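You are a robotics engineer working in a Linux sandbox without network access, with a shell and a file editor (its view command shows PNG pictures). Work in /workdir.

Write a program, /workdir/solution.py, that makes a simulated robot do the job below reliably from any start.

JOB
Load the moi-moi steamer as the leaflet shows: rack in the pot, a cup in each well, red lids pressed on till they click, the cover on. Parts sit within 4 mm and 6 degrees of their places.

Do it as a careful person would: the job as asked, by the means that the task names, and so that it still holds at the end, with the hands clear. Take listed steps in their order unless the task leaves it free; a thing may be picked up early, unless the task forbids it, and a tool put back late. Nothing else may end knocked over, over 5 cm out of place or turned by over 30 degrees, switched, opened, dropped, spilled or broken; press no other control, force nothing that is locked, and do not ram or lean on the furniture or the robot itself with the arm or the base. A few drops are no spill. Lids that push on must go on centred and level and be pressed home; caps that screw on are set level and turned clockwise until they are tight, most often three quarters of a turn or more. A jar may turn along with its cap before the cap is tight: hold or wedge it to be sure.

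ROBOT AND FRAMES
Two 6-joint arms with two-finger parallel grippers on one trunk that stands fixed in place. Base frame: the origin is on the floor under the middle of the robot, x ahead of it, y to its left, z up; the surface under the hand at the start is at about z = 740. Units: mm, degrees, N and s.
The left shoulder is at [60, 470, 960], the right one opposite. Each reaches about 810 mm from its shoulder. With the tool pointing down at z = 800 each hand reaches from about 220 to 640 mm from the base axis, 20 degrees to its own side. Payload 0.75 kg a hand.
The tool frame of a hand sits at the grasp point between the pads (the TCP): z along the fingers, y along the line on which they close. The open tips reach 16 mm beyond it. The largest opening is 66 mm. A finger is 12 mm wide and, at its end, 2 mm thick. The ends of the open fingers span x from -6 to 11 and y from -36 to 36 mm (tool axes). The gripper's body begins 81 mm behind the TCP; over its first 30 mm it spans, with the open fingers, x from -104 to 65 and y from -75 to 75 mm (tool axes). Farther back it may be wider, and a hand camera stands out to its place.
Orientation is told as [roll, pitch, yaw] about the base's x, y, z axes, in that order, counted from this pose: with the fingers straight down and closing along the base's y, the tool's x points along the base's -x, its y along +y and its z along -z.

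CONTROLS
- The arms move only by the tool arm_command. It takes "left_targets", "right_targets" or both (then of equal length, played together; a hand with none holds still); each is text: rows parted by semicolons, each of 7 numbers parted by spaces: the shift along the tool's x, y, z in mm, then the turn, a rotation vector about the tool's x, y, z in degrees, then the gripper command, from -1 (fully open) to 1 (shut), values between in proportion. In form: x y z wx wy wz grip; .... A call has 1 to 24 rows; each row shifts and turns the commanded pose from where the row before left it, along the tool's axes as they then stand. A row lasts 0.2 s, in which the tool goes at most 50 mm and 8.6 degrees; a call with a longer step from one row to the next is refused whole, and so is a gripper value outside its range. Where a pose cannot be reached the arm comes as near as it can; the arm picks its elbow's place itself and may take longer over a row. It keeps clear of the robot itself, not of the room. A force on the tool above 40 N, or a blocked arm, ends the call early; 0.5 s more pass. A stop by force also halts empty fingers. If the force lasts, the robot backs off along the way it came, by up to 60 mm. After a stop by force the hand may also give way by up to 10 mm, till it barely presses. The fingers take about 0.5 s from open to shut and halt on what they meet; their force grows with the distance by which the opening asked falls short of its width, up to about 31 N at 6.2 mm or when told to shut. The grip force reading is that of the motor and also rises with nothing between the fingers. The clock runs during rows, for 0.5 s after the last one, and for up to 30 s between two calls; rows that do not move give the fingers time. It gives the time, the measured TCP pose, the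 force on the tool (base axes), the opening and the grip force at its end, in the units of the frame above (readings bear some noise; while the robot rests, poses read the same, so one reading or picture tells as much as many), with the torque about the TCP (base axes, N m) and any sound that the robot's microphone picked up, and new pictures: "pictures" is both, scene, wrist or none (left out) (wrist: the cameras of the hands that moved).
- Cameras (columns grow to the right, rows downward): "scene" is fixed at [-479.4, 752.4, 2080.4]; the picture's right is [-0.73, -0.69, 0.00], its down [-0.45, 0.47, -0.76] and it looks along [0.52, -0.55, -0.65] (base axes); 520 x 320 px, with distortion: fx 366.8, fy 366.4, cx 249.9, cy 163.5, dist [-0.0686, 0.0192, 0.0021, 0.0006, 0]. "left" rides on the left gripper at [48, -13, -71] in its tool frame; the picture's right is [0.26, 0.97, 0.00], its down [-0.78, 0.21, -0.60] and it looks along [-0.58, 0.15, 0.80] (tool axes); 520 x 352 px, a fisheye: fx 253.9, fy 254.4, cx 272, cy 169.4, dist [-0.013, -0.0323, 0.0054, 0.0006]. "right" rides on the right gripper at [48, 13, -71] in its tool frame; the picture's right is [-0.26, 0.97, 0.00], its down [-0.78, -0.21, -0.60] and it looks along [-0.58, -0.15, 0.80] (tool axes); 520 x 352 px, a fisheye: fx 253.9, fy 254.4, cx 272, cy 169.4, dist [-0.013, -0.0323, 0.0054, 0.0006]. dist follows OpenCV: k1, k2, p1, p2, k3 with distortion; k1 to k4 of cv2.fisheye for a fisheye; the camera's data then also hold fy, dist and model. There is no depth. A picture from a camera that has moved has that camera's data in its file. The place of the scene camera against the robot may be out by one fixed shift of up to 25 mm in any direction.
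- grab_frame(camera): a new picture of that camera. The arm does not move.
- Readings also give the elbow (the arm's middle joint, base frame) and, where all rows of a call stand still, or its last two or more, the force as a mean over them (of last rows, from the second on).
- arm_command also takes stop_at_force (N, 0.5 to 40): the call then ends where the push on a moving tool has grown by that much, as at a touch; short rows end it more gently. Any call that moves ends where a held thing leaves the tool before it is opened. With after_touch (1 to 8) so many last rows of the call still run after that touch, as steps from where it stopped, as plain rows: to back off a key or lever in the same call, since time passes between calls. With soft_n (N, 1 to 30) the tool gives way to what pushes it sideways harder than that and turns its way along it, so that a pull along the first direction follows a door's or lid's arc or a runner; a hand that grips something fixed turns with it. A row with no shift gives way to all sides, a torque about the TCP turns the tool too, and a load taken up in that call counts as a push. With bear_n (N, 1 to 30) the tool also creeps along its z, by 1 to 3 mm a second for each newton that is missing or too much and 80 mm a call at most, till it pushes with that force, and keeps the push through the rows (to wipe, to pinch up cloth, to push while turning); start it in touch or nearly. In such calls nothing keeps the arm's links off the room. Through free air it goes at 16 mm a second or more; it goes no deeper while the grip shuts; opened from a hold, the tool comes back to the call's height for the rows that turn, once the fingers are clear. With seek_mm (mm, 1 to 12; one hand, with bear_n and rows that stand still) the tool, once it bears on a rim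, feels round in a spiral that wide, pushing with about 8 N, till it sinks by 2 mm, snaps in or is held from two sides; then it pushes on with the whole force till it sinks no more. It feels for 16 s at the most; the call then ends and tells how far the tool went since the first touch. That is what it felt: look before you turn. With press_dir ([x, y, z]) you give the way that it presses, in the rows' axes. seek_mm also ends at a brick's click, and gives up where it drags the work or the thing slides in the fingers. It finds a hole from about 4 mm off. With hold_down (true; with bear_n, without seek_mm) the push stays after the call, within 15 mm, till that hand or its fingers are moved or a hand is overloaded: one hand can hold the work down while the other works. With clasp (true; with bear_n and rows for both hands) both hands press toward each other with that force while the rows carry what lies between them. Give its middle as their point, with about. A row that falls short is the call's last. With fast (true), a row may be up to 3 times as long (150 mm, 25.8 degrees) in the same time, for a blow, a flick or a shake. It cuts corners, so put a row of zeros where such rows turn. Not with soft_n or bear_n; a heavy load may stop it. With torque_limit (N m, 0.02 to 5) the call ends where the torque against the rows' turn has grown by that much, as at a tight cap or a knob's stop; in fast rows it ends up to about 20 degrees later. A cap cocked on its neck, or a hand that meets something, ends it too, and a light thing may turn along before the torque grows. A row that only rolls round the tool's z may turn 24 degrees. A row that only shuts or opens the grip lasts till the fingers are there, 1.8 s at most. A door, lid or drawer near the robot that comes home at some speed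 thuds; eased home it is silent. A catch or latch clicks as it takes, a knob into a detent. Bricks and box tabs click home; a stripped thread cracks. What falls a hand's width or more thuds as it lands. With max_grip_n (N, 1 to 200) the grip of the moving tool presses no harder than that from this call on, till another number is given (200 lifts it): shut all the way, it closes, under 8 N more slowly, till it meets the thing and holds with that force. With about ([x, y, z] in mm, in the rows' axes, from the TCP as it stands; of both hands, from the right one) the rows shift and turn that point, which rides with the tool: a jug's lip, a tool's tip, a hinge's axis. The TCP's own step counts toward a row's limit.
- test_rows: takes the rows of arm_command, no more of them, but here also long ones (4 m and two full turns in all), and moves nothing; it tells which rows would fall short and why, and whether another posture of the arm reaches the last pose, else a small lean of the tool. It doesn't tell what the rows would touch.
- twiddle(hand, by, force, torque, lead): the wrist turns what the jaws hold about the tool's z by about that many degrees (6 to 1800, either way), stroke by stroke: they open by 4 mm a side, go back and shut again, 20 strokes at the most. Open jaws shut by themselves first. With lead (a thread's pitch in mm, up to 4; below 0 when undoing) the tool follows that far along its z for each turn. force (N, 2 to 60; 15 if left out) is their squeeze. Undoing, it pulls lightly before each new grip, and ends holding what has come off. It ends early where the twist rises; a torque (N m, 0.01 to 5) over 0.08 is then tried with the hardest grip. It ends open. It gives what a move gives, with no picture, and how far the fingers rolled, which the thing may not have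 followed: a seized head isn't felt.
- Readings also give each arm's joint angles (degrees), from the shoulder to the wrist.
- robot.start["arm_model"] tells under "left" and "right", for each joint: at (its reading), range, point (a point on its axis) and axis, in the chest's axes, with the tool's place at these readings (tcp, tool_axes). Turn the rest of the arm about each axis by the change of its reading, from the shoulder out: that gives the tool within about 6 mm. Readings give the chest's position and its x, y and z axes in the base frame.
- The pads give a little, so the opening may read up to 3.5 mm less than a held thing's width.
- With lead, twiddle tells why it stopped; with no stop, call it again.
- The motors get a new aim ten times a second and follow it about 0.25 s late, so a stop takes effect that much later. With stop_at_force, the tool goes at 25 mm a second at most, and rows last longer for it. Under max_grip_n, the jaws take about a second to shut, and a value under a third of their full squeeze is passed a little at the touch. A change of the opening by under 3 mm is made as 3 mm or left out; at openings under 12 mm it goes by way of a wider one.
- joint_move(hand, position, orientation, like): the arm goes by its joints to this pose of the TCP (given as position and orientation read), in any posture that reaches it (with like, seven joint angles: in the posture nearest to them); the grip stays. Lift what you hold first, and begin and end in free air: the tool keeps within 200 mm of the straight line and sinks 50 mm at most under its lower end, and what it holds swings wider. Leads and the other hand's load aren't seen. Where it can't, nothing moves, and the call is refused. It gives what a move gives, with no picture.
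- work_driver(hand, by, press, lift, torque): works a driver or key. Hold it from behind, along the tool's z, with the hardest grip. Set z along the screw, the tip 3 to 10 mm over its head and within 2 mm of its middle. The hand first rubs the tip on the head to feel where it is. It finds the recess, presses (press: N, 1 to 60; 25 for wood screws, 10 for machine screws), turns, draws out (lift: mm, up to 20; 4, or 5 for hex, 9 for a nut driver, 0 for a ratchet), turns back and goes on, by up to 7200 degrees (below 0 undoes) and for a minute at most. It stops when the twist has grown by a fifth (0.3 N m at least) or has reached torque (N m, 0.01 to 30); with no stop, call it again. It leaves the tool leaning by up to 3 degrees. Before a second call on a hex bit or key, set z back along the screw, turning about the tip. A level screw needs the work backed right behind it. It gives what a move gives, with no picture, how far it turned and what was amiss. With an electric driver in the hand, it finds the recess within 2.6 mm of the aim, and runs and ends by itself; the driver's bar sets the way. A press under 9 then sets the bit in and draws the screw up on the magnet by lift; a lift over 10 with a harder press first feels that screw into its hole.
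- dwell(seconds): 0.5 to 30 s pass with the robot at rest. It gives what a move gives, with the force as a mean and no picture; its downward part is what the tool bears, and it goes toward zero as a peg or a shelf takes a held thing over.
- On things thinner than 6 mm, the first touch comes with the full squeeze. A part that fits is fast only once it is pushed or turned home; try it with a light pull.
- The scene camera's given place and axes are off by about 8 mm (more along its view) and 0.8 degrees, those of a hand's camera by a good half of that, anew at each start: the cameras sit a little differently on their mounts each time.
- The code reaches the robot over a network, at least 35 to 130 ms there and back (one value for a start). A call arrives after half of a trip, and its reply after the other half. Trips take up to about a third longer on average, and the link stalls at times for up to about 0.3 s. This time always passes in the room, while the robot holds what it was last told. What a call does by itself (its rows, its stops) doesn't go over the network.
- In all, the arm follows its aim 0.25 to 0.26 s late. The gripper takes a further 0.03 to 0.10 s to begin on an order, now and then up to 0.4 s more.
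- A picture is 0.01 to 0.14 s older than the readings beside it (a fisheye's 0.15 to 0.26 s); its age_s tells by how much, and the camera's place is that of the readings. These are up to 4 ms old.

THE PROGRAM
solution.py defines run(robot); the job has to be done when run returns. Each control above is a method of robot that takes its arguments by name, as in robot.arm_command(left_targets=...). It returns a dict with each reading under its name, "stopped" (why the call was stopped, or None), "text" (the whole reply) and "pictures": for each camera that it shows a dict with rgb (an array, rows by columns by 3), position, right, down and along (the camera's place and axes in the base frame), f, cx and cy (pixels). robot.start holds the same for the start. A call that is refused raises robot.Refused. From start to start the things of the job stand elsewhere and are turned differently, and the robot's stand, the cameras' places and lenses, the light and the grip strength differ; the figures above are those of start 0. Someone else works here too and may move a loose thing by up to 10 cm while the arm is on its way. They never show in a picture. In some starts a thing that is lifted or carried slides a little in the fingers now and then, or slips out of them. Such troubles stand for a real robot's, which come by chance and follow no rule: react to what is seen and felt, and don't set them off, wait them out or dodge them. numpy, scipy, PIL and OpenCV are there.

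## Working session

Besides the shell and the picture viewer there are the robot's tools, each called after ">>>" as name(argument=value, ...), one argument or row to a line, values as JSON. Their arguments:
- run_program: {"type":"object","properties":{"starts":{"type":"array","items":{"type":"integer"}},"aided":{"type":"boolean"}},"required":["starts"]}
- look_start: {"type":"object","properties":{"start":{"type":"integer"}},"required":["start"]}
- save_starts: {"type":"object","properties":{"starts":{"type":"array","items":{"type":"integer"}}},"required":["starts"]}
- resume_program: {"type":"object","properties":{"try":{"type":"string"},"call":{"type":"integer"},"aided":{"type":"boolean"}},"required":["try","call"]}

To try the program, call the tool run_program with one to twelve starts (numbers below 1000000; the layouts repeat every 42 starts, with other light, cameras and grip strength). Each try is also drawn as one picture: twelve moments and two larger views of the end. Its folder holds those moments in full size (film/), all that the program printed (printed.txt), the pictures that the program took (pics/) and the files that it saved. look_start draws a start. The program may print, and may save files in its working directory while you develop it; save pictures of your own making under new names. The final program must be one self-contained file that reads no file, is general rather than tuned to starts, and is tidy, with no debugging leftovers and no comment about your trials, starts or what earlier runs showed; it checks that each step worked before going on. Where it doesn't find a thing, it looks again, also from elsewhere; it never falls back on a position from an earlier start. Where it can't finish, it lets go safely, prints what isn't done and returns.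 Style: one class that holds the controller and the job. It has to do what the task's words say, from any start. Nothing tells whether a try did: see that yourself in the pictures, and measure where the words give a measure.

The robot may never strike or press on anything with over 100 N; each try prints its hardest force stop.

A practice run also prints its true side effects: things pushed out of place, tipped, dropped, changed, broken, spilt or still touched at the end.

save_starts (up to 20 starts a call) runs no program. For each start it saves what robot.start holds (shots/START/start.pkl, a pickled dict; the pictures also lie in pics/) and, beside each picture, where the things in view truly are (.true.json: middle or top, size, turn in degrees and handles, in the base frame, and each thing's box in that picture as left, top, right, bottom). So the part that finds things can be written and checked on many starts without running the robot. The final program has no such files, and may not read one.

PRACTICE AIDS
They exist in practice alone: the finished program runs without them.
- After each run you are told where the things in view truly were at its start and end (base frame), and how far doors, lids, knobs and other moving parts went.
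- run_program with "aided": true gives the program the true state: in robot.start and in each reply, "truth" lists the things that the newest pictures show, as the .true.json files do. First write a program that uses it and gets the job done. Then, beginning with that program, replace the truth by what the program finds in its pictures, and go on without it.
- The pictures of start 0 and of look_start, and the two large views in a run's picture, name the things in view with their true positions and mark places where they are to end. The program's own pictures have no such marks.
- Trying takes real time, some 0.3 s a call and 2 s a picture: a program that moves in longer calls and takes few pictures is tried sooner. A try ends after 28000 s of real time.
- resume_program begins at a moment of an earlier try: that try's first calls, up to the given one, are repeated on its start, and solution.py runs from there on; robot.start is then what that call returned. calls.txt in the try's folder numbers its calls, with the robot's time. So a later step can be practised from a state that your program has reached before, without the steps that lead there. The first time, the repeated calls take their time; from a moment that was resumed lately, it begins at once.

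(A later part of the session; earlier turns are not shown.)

>>> run_program(
  starts=[2,4,11,12,13,15,16,17,18,19,20,21],
  aided=true,
)

```text
start 2: the program ran to its end; ended at 921 s after 576 calls; force stops 0; side effects: none; picture: runs/025_start2/film.png
truly, at the start (base frame, mm): steamer pot middle [551.0, 3.0, 790.0], turned -5.0 degrees; steamer rack middle [590.0, 255.0, 782.0], turned -90.0 degrees; moi-moi cup middle [417.0, 243.0, 765.0], turned 55.0 degrees; moi-moi cup middle [300.0, 152.0, 765.0], turned -140.0 degrees; moi-moi cup middle [479.0, 485.0, 765.0], turned -45.0 degrees; moi-moi cup middle [299.0, 290.0, 765.0], turned 75.0 degrees; moi-moi cup middle [562.0, 409.0, 765.0], turned 173.0 degrees; steamer cover middle [553.0, -263.0, 760.0], turned -94.0 degrees; red cup lid middle [363.0, -305.0, 746.0], turned 83.0 degrees; red cup lid middle [339.0, -393.0, 746.0], turned -118.0 degrees; red cup lid middle [290.0, 12.0, 746.0], turned -12.0 degrees; red cup lid middle [312.0, -482.0, 746.0], turned 109.0 degrees; red cup lid middle [449.0, -441.0, 746.0], turned 15.0 degrees
truly, at the end (base frame, mm): steamer pot middle [324.0, 11.0, 790.0], turned -7.0 degrees; steamer rack middle [324.0, 9.0, 787.0], turned -150.0 degrees; moi-moi cup middle [357.0, -47.0, 785.0], turned 22.0 degrees; moi-moi cup middle [281.0, -40.0, 785.0], turned 137.0 degrees; moi-moi cup middle [388.0, 22.0, 785.0], turned 127.0 degrees; steamer cover middle [325.0, 12.0, 853.0], turned -55.0 degrees; red cup lid middle [357.0, -47.0, 808.0], turned -26.0 degrees; red cup lid middle [388.0, 22.0, 808.0], turned -151.0 degrees; red cup lid middle [281.0, -40.0, 808.0], turned 143.0 degrees; red cup lid middle [265.0, 36.0, 808.0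], turned -61.0 degrees; red cup lid middle [331.0, 73.0, 808.0], turned 79.0 degrees
  CAUGHT
The steamer is loaded.

start 4: the program ran to its end; ended at 909 s after 574 calls; force stops 0; side effects: none; picture: runs/025_start4/film.png
truly, at the start (base frame, mm): steamer pot middle [555.0, -3.0, 790.0], turned -4.0 degrees; steamer rack middle [592.0, 301.0, 782.0], turned -91.0 degrees; moi-moi cup middle [305.0, 2.0, 765.0], turned -124.0 degrees; moi-moi cup middle [327.0, 366.0, 765.0], turned -97.0 degrees; moi-moi cup middle [343.0, 234.0, 765.0], turned 44.0 degrees; moi-moi cup middle [489.0, 490.0, 765.0], turned 126.0 degrees; moi-moi cup middle [749.0, 494.0, 765.0], turned 16.0 degrees; steamer cover middle [544.0, -288.0, 760.0], turned -89.0 degrees; red cup lid middle [318.0, -104.0, 746.0], turned -83.0 degrees; red cup lid middle [317.0, -213.0, 746.0], turned -95.0 degrees; red cup lid middle [217.0, -200.0, 746.0], turned 115.0 degrees; red cup lid middle [309.0, -401.0, 746.0], turned 163.0 degrees; red cup lid middle [740.0, -433.0, 746.0], turned 119.0 degrees
truly, at the end (base frame, mm): steamer pot middle [315.0, -19.0, 790.0], turned 1.0 degrees; steamer rack middle [317.0, -21.0, 787.0], turned -144.0 degrees; moi-moi cup middle [356.0, -74.0, 785.0], turned -114.0 degrees; moi-moi cup middle [379.0, -1.0, 785.0], turned -43.0 degrees; moi-moi cup middle [279.0, -74.0, 785.0], turned -46.0 degrees; steamer cover middle [316.0, -19.0, 853.0], turned -49.0 degrees; red cup lid middle [379.0, -1.0, 808.0], turned -102.0 degrees; red cup lid middle [356.0, -74.0, 808.0], turned 153.0 degrees; red cup lid middle [279.0, -74.0, 808.0], turned -173.0 degrees; red cup lid middle [317.0, 45.0, 808.0], turned -174.0 degrees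; red cup lid middle [257.0, -1.0, 808.0], turned -119.0 degrees
STOPPED out of reach ["left hand out of reach, approached as far as the arm can: row 6 (row 6: the arm would meet the robot's body; short by 5.0 mm and 0.0 degrees)"]
The steamer is loaded.

start 11: the program ran to its end; ended at 820 s after 488 calls; force stops 0; side effects: none; picture: runs/025_start11/film.png
truly, at the start (base frame, mm): steamer pot middle [559.0, 15.0, 790.0], turned 2.0 degrees; steamer rack middle [590.0, 255.0, 782.0], turned -90.0 degrees; moi-moi cup middle [331.0, 326.0, 765.0], turned 28.0 degrees; moi-moi cup middle [441.0, 176.0, 765.0], turned 88.0 degrees; moi-moi cup middle [339.0, 173.0, 765.0], turned 153.0 degrees; moi-moi cup middle [395.0, 494.0, 765.0], turned 27.0 degrees; moi-moi cup middle [728.0, 421.0, 765.0], turned -138.0 degrees; steamer cover middle [565.0, -303.0, 760.0], turned -88.0 degrees; red cup lid middle [334.0, -43.0, 746.0], turned 176.0 degrees; red cup lid middle [375.0, -362.0, 746.0], turned -140.0 degrees; red cup lid middle [616.0, -510.0, 746.0], turned -151.0 degrees; red cup lid middle [388.0, -267.0, 746.0], turned 32.0 degrees; red cup lid middle [308.0, -465.0, 746.0], turned -65.0 degrees
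truly, at the end (base frame, mm): steamer pot middle [322.0, -12.0, 790.0], turned 9.0 degrees; steamer rack middle [322.0, -12.0, 787.0], turned -135.0 degrees; moi-moi cup middle [380.0, 16.0, 785.0], turned 93.0 degrees; moi-moi cup middle [367.0, -58.0, 785.0], turned 86.0 degrees; moi-moi cup middle [293.0, -71.0, 785.0], turned 85.0 degrees; steamer cover middle [322.0, -12.0, 853.0], turned -48.0 degrees; red cup lid middle [293.0, -71.0, 808.0], turned 18.0 degrees; red cup lid middle [380.0, 16.0, 808.0], turned -148.0 degrees; red cup lid middle [258.0, -1.0, 808.0], turned -2.0 degrees; red cup lid middle [367.0, -58.0, 808.0], turned -28.0 degrees; red cup lid middle [313.0, 51.0, 808.0], turned -37.0 degrees
  CAUGHT
The steamer is loaded.

start 12: the program ran to its end; ended at 894 s after 543 calls; force stops 0; side effects: none; picture: runs/025_start12/film.png
truly, at the start (base frame, mm): steamer pot middle [600.0, -50.0, 790.0], turned 0.0 degrees; steamer rack middle [766.0, 354.0, 782.0], turned -9.0 degrees; moi-moi cup middle [422.0, 271.0, 765.0], turned -147.0 degrees; moi-moi cup middle [342.0, -31.0, 765.0], turned 178.0 degrees; moi-moi cup middle [602.0, 264.0, 765.0], turned 6.0 degrees; moi-moi cup middle [490.0, 137.0, 765.0], turned 54.0 degrees; moi-moi cup middle [313.0, 104.0, 765.0], turned 90.0 degrees; steamer cover middle [617.0, -317.0, 760.0], turned -93.0 degrees; red cup lid middle [667.0, 154.0, 746.0], turned 133.0 degrees; red cup lid middle [361.0, -233.0, 746.0], turned -129.0 degrees; red cup lid middle [417.0, -442.0, 746.0], turned 86.0 degrees; red cup lid middle [667.0, -512.0, 746.0], turned -177.0 degrees; red cup lid middle [450.0, -209.0, 746.0], turned 3.0 degrees
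truly, at the end (base frame, mm): steamer pot middle [316.0, 2.0, 790.0], turned -8.0 degrees; steamer rack middle [317.0, 0.0, 787.0], turned -80.0 degrees; moi-moi cup middle [271.0, -47.0, 785.0], turned -15.0 degrees; moi-moi cup middle [348.0, -57.0, 785.0], turned 32.0 degrees; moi-moi cup middle [381.0, 9.0, 785.0], turned 160.0 degrees; steamer cover middle [318.0, 1.0, 853.0], turned -53.0 degrees; red cup lid middle [259.0, 27.0, 808.0], turned -24.0 degrees; red cup lid middle [271.0, -47.0, 808.0], turned 45.0 degrees; red cup lid middle [381.0, 9.0, 808.0], turned 108.0 degrees; red cup lid middle [327.0, 64.0, 808.0], turned -114.0 degrees; red cup lid middle [348.0, -57.0, 808.0], turned -77.0 degrees
STOPPED out of reach ["right hand out of reach, approached as far as the arm can: row 9 (row 9: the arm would meet the robot's body; short by 4.0 mm and 0.0 degrees)"]
The steamer is loaded.

start 13: the program ran to its end; ended at 965 s after 562 calls; force stops 0; side effects: none; picture: runs/025_start13/film.png
truly, at the start (base frame, mm): steamer pot middle [616.0, 68.0, 790.0], turned 0.0 degrees; steamer rack middle [640.0, 305.0, 782.0], turned -90.0 degrees; moi-moi cup middle [414.0, 183.0, 765.0], turned -110.0 degrees; moi-moi cup middle [378.0, 353.0, 765.0], turned -112.0 degrees; moi-moi cup middle [620.0, 568.0, 765.0], turned 134.0 degrees; moi-moi cup middle [728.0, 467.0, 765.0], turned 62.0 degrees; moi-moi cup middle [470.0, 396.0, 765.0], turned -15.0 degrees; steamer cover middle [645.0, -210.0, 760.0], turned -90.0 degrees; red cup lid middle [385.0, -2.0, 746.0], turned -81.0 degrees; red cup lid middle [445.0, -120.0, 746.0], turned -7.0 degrees; red cup lid middle [402.0, -266.0, 746.0], turned -123.0 degrees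; red cup lid middle [526.0, -398.0, 746.0], turned 103.0 degrees; red cup lid middle [682.0, -388.0, 746.0], turned -134.0 degrees
truly, at the end (base frame, mm): steamer pot middle [322.0, 0.0, 790.0], turned 1.0 degrees; steamer rack middle [322.0, 0.0, 787.0], turned 145.0 degrees; moi-moi cup middle [284.0, -53.0, 785.0], turned 165.0 degrees; moi-moi cup middle [361.0, -52.0, 785.0], turned -151.0 degrees; moi-moi cup middle [383.0, 21.0, 785.0], turned 15.0 degrees; steamer cover middle [323.0, 1.0, 853.0], turned -50.0 degrees; red cup lid middle [284.0, -53.0, 808.0], turned 88.0 degrees; red cup lid middle [361.0, -52.0, 808.0], turned -170.0 degrees; red cup lid middle [383.0, 21.0, 808.0], turned -118.0 degrees; red cup lid middle [320.0, 65.0, 808.0], turned 164.0 degrees; red cup lid middle [260.0, 19.0, 808.0], turned -7.0 degrees
STOPPED stopped in row 6 (left hand): the held thing left the tool; the commanded pose is now the measured one []
Setback: a part slipped from the fingers
The steamer is loaded.

start 15: the program ran to its end; ended at 882 s after 546 calls; force stops 0; side effects: none; picture: runs/025_start15/film.png
truly, at the start (base frame, mm): steamer pot middle [600.0, 88.0, 790.0], turned -2.0 degrees; steamer rack middle [591.0, 391.0, 782.0], turned -93.0 degrees; moi-moi cup middle [407.0, 439.0, 765.0], turned 113.0 degrees; moi-moi cup middle [355.0, 194.0, 765.0], turned 127.0 degrees; moi-moi cup middle [266.0, 203.0, 765.0], turned -99.0 degrees; moi-moi cup middle [421.0, 570.0, 765.0], turned 129.0 degrees; moi-moi cup middle [604.0, 620.0, 765.0], turned -71.0 degrees; steamer cover middle [628.0, -195.0, 760.0], turned -98.0 degrees; red cup lid middle [370.0, 39.0, 746.0], turned -13.0 degrees; red cup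 lid middle [386.0, -156.0, 746.0], turned -88.0 degrees; red cup lid middle [378.0, -272.0, 746.0], turned 123.0 degrees; red cup lid middle [430.0, -364.0, 746.0], turned 165.0 degrees; red cup lid middle [555.0, -419.0, 746.0], turned 1.0 degrees
truly, at the end (base frame, mm): steamer pot middle [326.0, -14.0, 790.0], turned -2.0 degrees; steamer rack middle [326.0, -16.0, 787.0], turned -146.0 degrees; moi-moi cup middle [389.0, 2.0, 785.0], turned 129.0 degrees; moi-moi cup middle [286.0, -66.0, 785.0], turned 40.0 degrees; moi-moi cup middle [362.0, -70.0, 785.0], turned -105.0 degrees; steamer cover middle [325.0, -16.0, 853.0], turned -68.0 degrees; red cup lid middle [389.0, 2.0, 808.0], turned 43.0 degrees; red cup lid middle [286.0, -66.0, 808.0], turned 36.0 degrees; red cup lid middle [362.0, -70.0, 808.0], turned 43.0 degrees; red cup lid middle [329.0, 47.0, 808.0], turned -151.0 degrees; red cup lid middle [267.0, 6.0, 808.0], turned 135.0 degrees
The steamer is loaded.

start 16: the program ran to its end; ended at 1944 s after 857 calls; force stops 0; side effects: none; picture: runs/025_start16/film.png
truly, at the start (base frame, mm): steamer pot middle [560.0, 72.0, 790.0], turned -1.0 degrees; steamer rack middle [590.0, 305.0, 782.0], turned -90.0 degrees; moi-moi cup middle [364.0, 263.0, 765.0], turned 159.0 degrees; moi-moi cup middle [429.0, 347.0, 765.0], turned -80.0 degrees; moi-moi cup middle [388.0, 476.0, 765.0], turned -83.0 degrees; moi-moi cup middle [660.0, 507.0, 765.0], turned 150.0 degrees; moi-moi cup middle [531.0, 551.0, 765.0], turned 64.0 degrees; steamer cover middle [567.0, -215.0, 760.0], turned -84.0 degrees; red cup lid middle [344.0, 134.0, 746.0], turned -66.0 degrees; red cup lid middle [237.0, -106.0, 746.0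], turned -105.0 degrees; red cup lid middle [386.0, -222.0, 746.0], turned 55.0 degrees; red cup lid middle [377.0, -410.0, 746.0], turned 36.0 degrees; red cup lid middle [673.0, -396.0, 746.0], turned -80.0 degrees
truly, at the end (base frame, mm): steamer pot middle [326.0, -11.0, 790.0], turned 4.0 degrees; steamer rack middle [328.0, -12.0, 787.0], turned -140.0 degrees; moi-moi cup middle [293.0, -67.0, 785.0], turned 68.0 degrees; moi-moi cup middle [369.0, -62.0, 785.0], turned -109.0 degrees; moi-moi cup middle [387.0, 14.0, 785.0], turned -60.0 degrees; moi-moi cup middle [265.0, 3.0, 785.0], turned -38.0 degrees; steamer cover middle [567.0, -215.0, 760.0], turned -84.0 degrees; red cup lid middle [369.0, -62.0, 808.0], turned -77.0 degrees; red cup lid middle [173.0, -136.0, 746.0], turned -97.0 degrees; red cup lid middle [293.0, -67.0, 808.0], turned -87.0 degrees; red cup lid middle [387.0, 14.0, 808.0], turned 72.0 degrees; red cup lid middle [324.0, 53.0, 808.0], turned -10.0 degrees
Setback: a lid is not where it was
Setback: a lid was not found
Setback: a lid was not found
Setback: a lid was not found
Setback: a lid was not found
Setback: a lid was not found
Setback: a lid was not found
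Setback: a lid was not found
Setback: a lid was not found
Setback: a lid was not found
Not done: no lid has clicked onto cup 5; the cover is not on

start 17: the program ran to its end; ended at 925 s after 531 calls; force stops 0; side effects: none; picture: runs/025_start17/film.png
truly, at the start (base frame, mm): steamer pot middle [611.0, -48.0, 790.0], turned -2.0 degrees; steamer rack middle [640.0, 205.0, 782.0], turned -90.0 degrees; moi-moi cup middle [415.0, -122.0, 765.0], turned -177.0 degrees; moi-moi cup middle [356.0, 230.0, 765.0], turned -19.0 degrees; moi-moi cup middle [328.0, 387.0, 765.0], turned 106.0 degrees; moi-moi cup middle [626.0, 445.0, 765.0], turned 173.0 degrees; moi-moi cup middle [463.0, 221.0, 765.0], turned 21.0 degrees; steamer cover middle [641.0, -318.0, 760.0], turned -91.0 degrees; red cup lid middle [405.0, 8.0, 746.0], turned 136.0 degrees; red cup lid middle [453.0, -246.0, 746.0], turned -148.0 degrees; red cup lid middle [459.0, -365.0, 746.0], turned -108.0 degrees; red cup lid middle [720.0, -568.0, 746.0], turned 174.0 degrees; red cup lid middle [461.0, -511.0, 746.0], turned 62.0 degrees
truly, at the end (base frame, mm): steamer pot middle [323.0, 15.0, 790.0], turned -3.0 degrees; steamer rack middle [324.0, 17.0, 787.0], turned -149.0 degrees; moi-moi cup middle [330.0, 82.0, 785.0], turned -142.0 degrees; moi-moi cup middle [282.0, -32.0, 785.0], turned -111.0 degrees; moi-moi cup middle [385.0, 32.0, 785.0], turned 150.0 degrees; moi-moi cup middle [357.0, -39.0, 785.0], turned -8.0 degrees; steamer cover middle [324.0, 17.0, 853.0], turned -42.0 degrees; red cup lid middle [282.0, -32.0, 808.0], turned -44.0 degrees; red cup lid middle [357.0, -39.0, 808.0], turned 135.0 degrees; red cup lid middle [385.0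, 32.0, 808.0], turned -95.0 degrees; red cup lid middle [264.0, 41.0, 808.0], turned -44.0 degrees; red cup lid middle [330.0, 82.0, 808.0], turned 133.0 degrees
Setback: a lid is not where it was
  CAUGHT
The steamer is loaded.

start 18: the program ran to its end; ended at 928 s after 548 calls; force stops 0; side effects: none; picture: runs/025_start18/film.png
truly, at the start (base frame, mm): steamer pot middle [551.0, 143.0, 790.0], turned 1.0 degrees; steamer rack middle [592.0, 387.0, 782.0], turned -92.0 degrees; moi-moi cup middle [438.0, 304.0, 765.0], turned 94.0 degrees; moi-moi cup middle [329.0, 528.0, 765.0], turned 76.0 degrees; moi-moi cup middle [347.0, 181.0, 765.0], turned -175.0 degrees; moi-moi cup middle [637.0, 562.0, 765.0], turned 111.0 degrees; moi-moi cup middle [432.0, 598.0, 765.0], turned 62.0 degrees; steamer cover middle [563.0, -121.0, 760.0], turned 6.0 degrees; red cup lid middle [358.0, 28.0, 746.0], turned -179.0 degrees; red cup lid middle [367.0, -333.0, 746.0], turned 8.0 degrees; red cup lid middle [325.0, -92.0, 746.0], turned -150.0 degrees; red cup lid middle [264.0, -210.0, 746.0], turned -112.0 degrees; red cup lid middle [477.0, -353.0, 746.0], turned 178.0 degrees
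truly, at the end (base frame, mm): steamer pot middle [324.0, 13.0, 790.0], turned 5.0 degrees; steamer rack middle [326.0, 12.0, 787.0], turned -139.0 degrees; moi-moi cup middle [369.0, -36.0, 785.0], turned 66.0 degrees; moi-moi cup middle [385.0, 39.0, 785.0], turned 70.0 degrees; moi-moi cup middle [294.0, -43.0, 785.0], turned 117.0 degrees; steamer cover middle [326.0, 14.0, 853.0], turned 28.0 degrees; red cup lid middle [369.0, -36.0, 808.0], turned 86.0 degrees; red cup lid middle [319.0, 77.0, 808.0], turned 64.0 degrees; red cup lid middle [385.0, 39.0, 808.0], turned -164.0 degrees; red cup lid middle [294.0, -43.0, 808.0], turned 104.0 degrees; red cup lid middle [263.0, 27.0, 808.0], turned -57.0 degrees
STOPPED stopped in row 6 (left hand): the held thing left the tool; the commanded pose is now the measured one []
Setback: a part slipped from the fingers
The steamer is loaded.

start 19: the program ran to its end; ended at 832 s after 508 calls; force stops 0; side effects: none; picture: runs/025_start19/film.png
truly, at the start (base frame, mm): steamer pot middle [558.0, 57.0, 790.0], turned 1.0 degrees; steamer rack middle [580.0, 304.0, 782.0], turned -90.0 degrees; moi-moi cup middle [344.0, -51.0, 765.0], turned -140.0 degrees; moi-moi cup middle [229.0, 215.0, 765.0], turned -122.0 degrees; moi-moi cup middle [597.0, 516.0, 765.0], turned -165.0 degrees; moi-moi cup middle [356.0, 416.0, 765.0], turned -133.0 degrees; moi-moi cup middle [461.0, 556.0, 765.0], turned 93.0 degrees; steamer cover middle [571.0, -250.0, 760.0], turned -90.0 degrees; red cup lid middle [347.0, 235.0, 746.0], turned -37.0 degrees; red cup lid middle [303.0, -170.0, 746.0], turned 23.0 degrees; red cup lid middle [252.0, -341.0, 746.0], turned -64.0 degrees; red cup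 lid middle [366.0, -315.0, 746.0], turned -27.0 degrees; red cup lid middle [448.0, -422.0, 746.0], turned -12.0 degrees
truly, at the end (base frame, mm): steamer pot middle [320.0, 0.0, 790.0], turned -16.0 degrees; steamer rack middle [320.0, 0.0, 787.0], turned -161.0 degrees; moi-moi cup middle [269.0, -37.0, 785.0], turned 23.0 degrees; moi-moi cup middle [341.0, -61.0, 785.0], turned 177.0 degrees; moi-moi cup middle [384.0, 2.0, 785.0], turned -122.0 degrees; moi-moi cup middle [340.0, 61.0, 785.0], turned 152.0 degrees; steamer cover middle [321.0, 0.0, 853.0], turned -50.0 degrees; red cup lid middle [384.0, 2.0, 808.0], turned -12.0 degrees; red cup lid middle [269.0, -37.0, 808.0], turned 145.0 degrees; red cup lid middle [340.0, 61.0, 808.0], turned 31.0 degrees; red cup lid middle [341.0, -61.0, 808.0], turned -93.0 degrees; red cup lid middle [268.0, 37.0, 808.0], turned 103.0 degrees
The steamer is loaded.

start 20: the program ran to its end; ended at 963 s after 578 calls; force stops 0; side effects: none; picture: runs/025_start20/film.png
truly, at the start (base frame, mm): steamer pot middle [610.0, 48.0, 790.0], turned 2.0 degrees; steamer rack middle [654.0, 287.0, 782.0], turned -92.0 degrees; moi-moi cup middle [359.0, 58.0, 765.0], turned -46.0 degrees; moi-moi cup middle [454.0, 316.0, 765.0], turned 58.0 degrees; moi-moi cup middle [551.0, 507.0, 765.0], turned -20.0 degrees; moi-moi cup middle [358.0, 166.0, 765.0], turned 110.0 degrees; moi-moi cup middle [681.0, 465.0, 765.0], turned -73.0 degrees; steamer cover middle [622.0, -223.0, 760.0], turned -95.0 degrees; red cup lid middle [334.0, -63.0, 746.0], turned 106.0 degrees; red cup lid middle [438.0, -119.0, 746.0], turned 99.0 degrees; red cup lid middle [600.0, -445.0, 746.0], turned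 124.0 degrees; red cup lid middle [490.0, -415.0, 746.0], turned -167.0 degrees; red cup lid middle [404.0, -248.0, 746.0], turned 56.0 degrees
truly, at the end (base frame, mm): steamer pot middle [334.0, -4.0, 790.0], turned -5.0 degrees; steamer rack middle [333.0, -4.0, 787.0], turned -149.0 degrees; moi-moi cup middle [367.0, -59.0, 785.0], turned -55.0 degrees; moi-moi cup middle [396.0, 11.0, 785.0], turned 92.0 degrees; moi-moi cup middle [291.0, -52.0, 785.0], turned 39.0 degrees; steamer cover middle [334.0, -4.0, 853.0], turned -66.0 degrees; red cup lid middle [396.0, 11.0, 808.0], turned 79.0 degrees; red cup lid middle [291.0, -52.0, 808.0], turned -104.0 degrees; red cup lid middle [274.0, 21.0, 808.0], turned -94.0 degrees; red cup lid middle [339.0, 60.0, 808.0], turned -112.0 degrees; red cup lid middle [367.0, -59.0, 808.0], turned -17.0 degrees
The steamer is loaded.

start 21: the program ran to its end; ended at 1104 s after 648 calls; force stops 0; side effects: none; picture: runs/025_start21/film.png
truly, at the start (base frame, mm): steamer pot middle [564.0, 141.0, 790.0], turned 0.0 degrees; steamer rack middle [597.0, 397.0, 782.0], turned -89.0 degrees; moi-moi cup middle [343.0, 269.0, 765.0], turned 12.0 degrees; moi-moi cup middle [266.0, 360.0, 765.0], turned 106.0 degrees; moi-moi cup middle [382.0, 395.0, 765.0], turned 143.0 degrees; moi-moi cup middle [464.0, 578.0, 765.0], turned -20.0 degrees; moi-moi cup middle [560.0, 564.0, 765.0], turned 14.0 degrees; steamer cover middle [569.0, -122.0, 760.0], turned -91.0 degrees; red cup lid middle [307.0, 175.0, 746.0], turned -118.0 degrees; red cup lid middle [344.0, 81.0, 746.0], turned -44.0 degrees; red cup lid middle [720.0, -330.0, 746.0], turned -42.0 degrees; red cup lid middle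 [360.0, -116.0, 746.0], turned 50.0 degrees; red cup lid middle [520.0, -394.0, 746.0], turned -62.0 degrees
truly, at the end (base frame, mm): steamer pot middle [322.0, 0.0, 790.0], turned 0.0 degrees; steamer rack middle [323.0, 1.0, 787.0], turned -145.0 degrees; moi-moi cup middle [283.0, -50.0, 785.0], turned -84.0 degrees; moi-moi cup middle [360.0, -51.0, 785.0], turned 98.0 degrees; moi-moi cup middle [385.0, 20.0, 785.0], turned 172.0 degrees; moi-moi cup middle [323.0, 66.0, 785.0], turned 51.0 degrees; steamer cover middle [323.0, -1.0, 853.0], turned -60.0 degrees; red cup lid middle [360.0, -51.0, 808.0], turned -158.0 degrees; red cup lid middle [385.0, 20.0, 808.0], turned -112.0 degrees; red cup lid middle [262.0, 23.0, 808.0], turned 86.0 degrees; red cup lid middle [283.0, -50.0, 808.0], turned -128.0 degrees; red cup lid middle [323.0, 66.0, 808.0], turned 3.0 degrees
  CAUGHT
Setback: a lid is not where it was
  CAUGHT
The steamer is loaded.
```

```bash
cd /workdir && ls && ls src tools runs && wc -l src/*.py && cat src/a_head.py
```

```text
__pycache__
cal26.pkl
mounts.pkl
pics
runs
shots
solution.py
src
start0
tools
view
runs:
003_start0
004_start0
005_start2
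005_start6
005_start7
006_start2
007_start26
008_start26
009_start0
009_start12
009_start26
009_start33
010_start26
011_start26
012_start26
012_start3
013_start14
013_start56
014_start14
014_start56
015_start14
016_start14
017_start14
018_start0
018_start14
018_start26
019_start14
020_start14
020_start26
021_start0
021_start14
021_start26
022_start0
022_start5
023_start0
023_start14
023_start26
023_start5
024_start0
024_start1
024_start10
024_start11
024_start12
024_start2
024_start3
024_start4
024_start6
024_start7
024_start8
024_start9
025_start11
025_start12
025_start13
025_start15
025_start16
025_start17
025_start18
025_start19
025_start2
025_start20
025_start21
025_start4

src:
a_head.py
b_kin.py
c_vis.py
d_cal.py
e_move.py
f_map.py
g_turn.py
h_plan.py
i_look.py
j_hand.py
k_job.py
z_run.py

tools:
base.py
base2.py
build.sh
dev.py
devtail.py
edit.py
events.py
exp1.py
exp2.py
exp3.py
exp4.py
exp5.py
exp6.py
exp7.py
exp8.py
fing.py
fitmodel.py
fr.py
geo1.py
kin.py
loads.py
mont.py
pnp.py
replay.py
slides.py
src_021
src_024
t1.py
t10.py
t11.py
t12.py
t13.py
t14.py
t15.py
t16.py
t17.py
t18.py
t19.py
t2.py
t20.py
t21.py
t22.py
t23.py
t24.py
t25.py
t26.py
t27.py
t28.py
t29.py
t3.py
t30.py
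t31.py
t4.py
t5.py
t6.py
t7.py
t8.py
t9.py
vis.py
where.py
  165 src/a_head.py
   80 src/b_kin.py
  273 src/c_vis.py
   73 src/d_cal.py
  199 src/e_move.py
   93 src/f_map.py
   26 src/g_turn.py
   95 src/h_plan.py
  164 src/i_look.py
  192 src/j_hand.py
  152 src/k_job.py
    4 src/z_run.py
 1516 total
"""Load the moi-moi steamer: rack into the pot, a cup into each well, lids pressed on, cover on.

Units are mm, degrees and N. Every part is round, so the hand cameras find it by fitting its
outline. The same fits calibrate the arms, whose readings are a few degrees off. The pot is
first drawn to where both hands reach into it.
"""
from contextlib import suppress
from functools import partial
from itertools import product
from types import SimpleNamespace as Record

import cv2
import numpy as np
from scipy import ndimage
from scipy.spatial import cKDTree
from scipy.spatial.transform import Rotation

HANDS = ("left", "right")
SIDE = {"left": 1.0, "right": -1.0}
JOINTS = [0, 1, 3, 4, 5, 6]
UP = np.array([0.0, 0.0, 1.0])
TOOL_DOWN = np.diag([-1.0, 1.0, -1.0])
TABLE_Z = 740.0
WIDEST = 66.0
STRETCH = 597.0   # farthest that a wrist is taken from its shoulder
LIMIT_MARGIN = np.array([6.0, 1.0, 6.0, 8.0, 8.0, 7.0])

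# A part's origin is the middle of its main circle, `level` above its foot. `circles` are (radius,
# height from the origin) and make up the outline that the camera sees. `solids` are (inner radius,
# outer radius, top) and fill the room that it takes. It is held `hold` above its foot, where it is
# `width` wide, `bite` up the fingers.
PARTS = {
    "lid": Record(count=5, level=12.0, radius=28.0, circles=[(27.9, 0.0), (27.9, -12.0)],
                  solids=[(0, 28, 12)], hold=8.0, width=56.0, bite=4.0),
    "cup": Record(count=5, level=50.0, radius=27.0, circles=[(23.4, 0.0), (23.5, -9.0)],
                  solids=[(0, 27, 50)], hold=40.0, width=54.0, bite=7.0),
    "rack": Record(count=1, level=16.0, radius=102.0, circles=[(101.8, 1.0), (101.8, -1.0)],
                   solids=[(0, 102, 29), (0, 10, 84)], hold=76.0, width=18.6, bite=7.0),
    "cover": Record(count=1, level=10.0, radius=115.0, circles=[(114.8, 0.0), (114.8, -2.0)],
                    solids=[(0, 115, 14), (0, 80, 27), (0, 15, 41)], hold=34.0, width=30.0, bite=6.0),
    "pot": Record(count=1, level=100.0, radius=112.0, circles=[(112.0, 0.0)], solids=[(106, 112, 100)]),
}
WELL_ORBIT, WELL_RADIUS, WELL_DEPTH = 64.0, 24.2, 13.0
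HOLE_RINGS = [(20.0, 8), (32.0, 12), (46.0, 18), (60.0, 24), (74.0, 30), (88.0, 36)]
HOLES = np.array([[r * np.cos(2 * np.pi * k / n), r * np.sin(2 * np.pi * k / n), 0.0]
                  for r, n in HOLE_RINGS for k in range(n)])

STATION = np.array([325.0, 0.0, TABLE_Z])   # both hands reach all wells of a pot that stands here
# Where the rack and the cover sit against the pot, a cup against the rack and a lid against its cup.
SEAT = {"rack": -79.2 * UP, "cover": 2.0 * UP, "cup": 49.3 * UP, "lid": 4.0 * UP}
# Bearing of a well from the pot's handles, as the leaflet shows it. This well is the most awkward
# to reach, so it is filled first.
FIRST_WELL = 234.0
LEANS = (0, 8, 15, 22, 28, 33, 38, 43)
ALL_YAWS = np.arange(-180.0, 180.0, 10.0)

# Poses (x, y, z, yaw, lean) from which the left hand surveys the table; the right one mirrors them.
SURVEY = [(270, 380, 1060, 0, -8), (450, 400, 1040, 0, -5), (590, 430, 1000, 0, 10), (450, 420, 1000, -80, 0),
          (430, 130, 1030, -20, -8), (420, 200, 980, 100, 0), (290, 130, 1050, -20, -10)]
SURVEY_SHIFTS = [(0, 0, 0, 0, 0), (35, -35, 0, 20, 0), (20, 35, 0, -20, 0)]

CELL = 4.0
GRID = np.mgrid[0:1000:CELL, -900:900:CELL, 0:1].reshape(3, 250, 450).transpose(1, 2, 0)

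# Corners of the blocks that a finger fills, from its inner face, in the tool's axes.
FINGER_BLOCKS = [
    np.array([[8, 0, 16], [8, 1.5, 16], [-2, 0, 16], [23, 5, -60], [23, 36, -60], [-30, 8, -60]], float),
    np.array([[19, 24, -36], [24, 39, -48], [24, 41, -62], [24, 5, -62], [0, 41, -62], [-35, 20, -80]], float),
]
# Points on the underside of the gripper's body and of its camera.
HAND_HULL = np.vstack([np.mgrid[-104:66:13, -75:76:15, -81:-80].reshape(3, -1).T,
                       np.mgrid[30:73:7, -35:36:10, -60:-59].reshape(3, -1).T])

# Spread of each arm's unknowns: joint offsets, sag under gravity, camera shift, camera turn.
ARM_SPREAD = np.array([1.2, 0.8, 1.0, 3.0, 3.0, 3.0] + [0.001, 0.7, 0.7, 1.0, 1.0, 0.001]
                      + [0.5] * 3 + [0.2] * 3)

# How far friction leaves each joint behind its command, and by how much it lags either way.
FRICTION = np.array([0.3, 0.7, 0.42, 0.1, 0.15, 0.25])
STEADY_LAG = np.array([0.0, -0.45, 0.2, 0.2, -0.25, 0.0])
COMPLIANCE = np.array([0.6, 0.24, 0.24, 1.0, 1.0, 0.0])   # degrees per N m
EASED = np.array([0.25, 0.7, 0.93, 1.0])


class Setback(Exception):
    """A step did not work out."""


class Part(Record):
    """A record that is told apart from others by identity."""

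    __eq__, __hash__ = object.__eq__, object.__hash__


def turn(axis, degrees):
    """Rotation about the x (0), y (1) or z (2) axis."""
    c, s = np.cos(np.radians(degrees)), np.sin(np.radians(degrees))
    i, j = (axis + 1) % 3, (axis + 2) % 3
    m = np.eye(3)
    m[i, i], m[i, j], m[j, i], m[j, j] = c, -s, s, c
    return m


def spin(vector):
    """Rotation matrix of a rotation vector in degrees."""
    return cv2.Rodrigues(np.radians(np.asarray(vector, float)))[0]


def angle_of(matrix):
    """Rotation vector, in degrees, of a rotation matrix."""
    return Rotation.from_matrix(matrix).as_rotvec(degrees=True)


def aim(yaw, lean):
    """Tool axes with the fingers leaning by `lean` toward the bearing `yaw`, where the camera looks."""
    return turn(2, yaw) @ turn(1, -lean) @ TOOL_DOWN


def wrap(degrees, period=360.0):
    return (degrees + period / 2) % period - period / 2


def bearing(vector):
    return np.degrees(np.arctan2(vector[1], vector[0]))


def radial(degrees):
    """Level unit vectors at these bearings."""
    a = np.radians(degrees)
    return np.stack([np.cos(a), np.sin(a), np.zeros_like(a)], -1)


def apart(a, b):
    """Level distance."""
    return float(np.hypot(a[0] - b[0], a[1] - b[1]))


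def off_line(points, a, b):
    """Level distance of points from the line between a and b."""
    way, rest = (b - a)[:2], (points - a)[..., :2]
    along = np.clip(rest @ way / (way @ way + 1e-9), 0, 1)
    return np.linalg.norm(rest - along[..., None] * way, axis=-1)


def tilt_of(axes):
    return float(np.degrees(np.arccos(np.clip(axes[2, 2], -1, 1))))


def sample(image, uv):
    return ndimage.map_coordinates(image, [uv[..., 1], uv[..., 0]], order=1, mode="constant")


class Steamer:
    """Controller and job."""

    def __init__(self, robot):
        self.robot, self.reply = robot, robot.start
        self.arms = [self.make_arm(hand) for hand in HANDS]
        for arm in self.arms:
            arm.command = self.read_joints(arm)
        self.parts, self.shots, self.tries = [], [], []
        self.sweeps, self.clicks, self.closed = 0, 0, set()
        self.rack_turn, self.rack_slack = None, 2.5
        self.table = np.zeros(GRID.shape[:2], bool)
```

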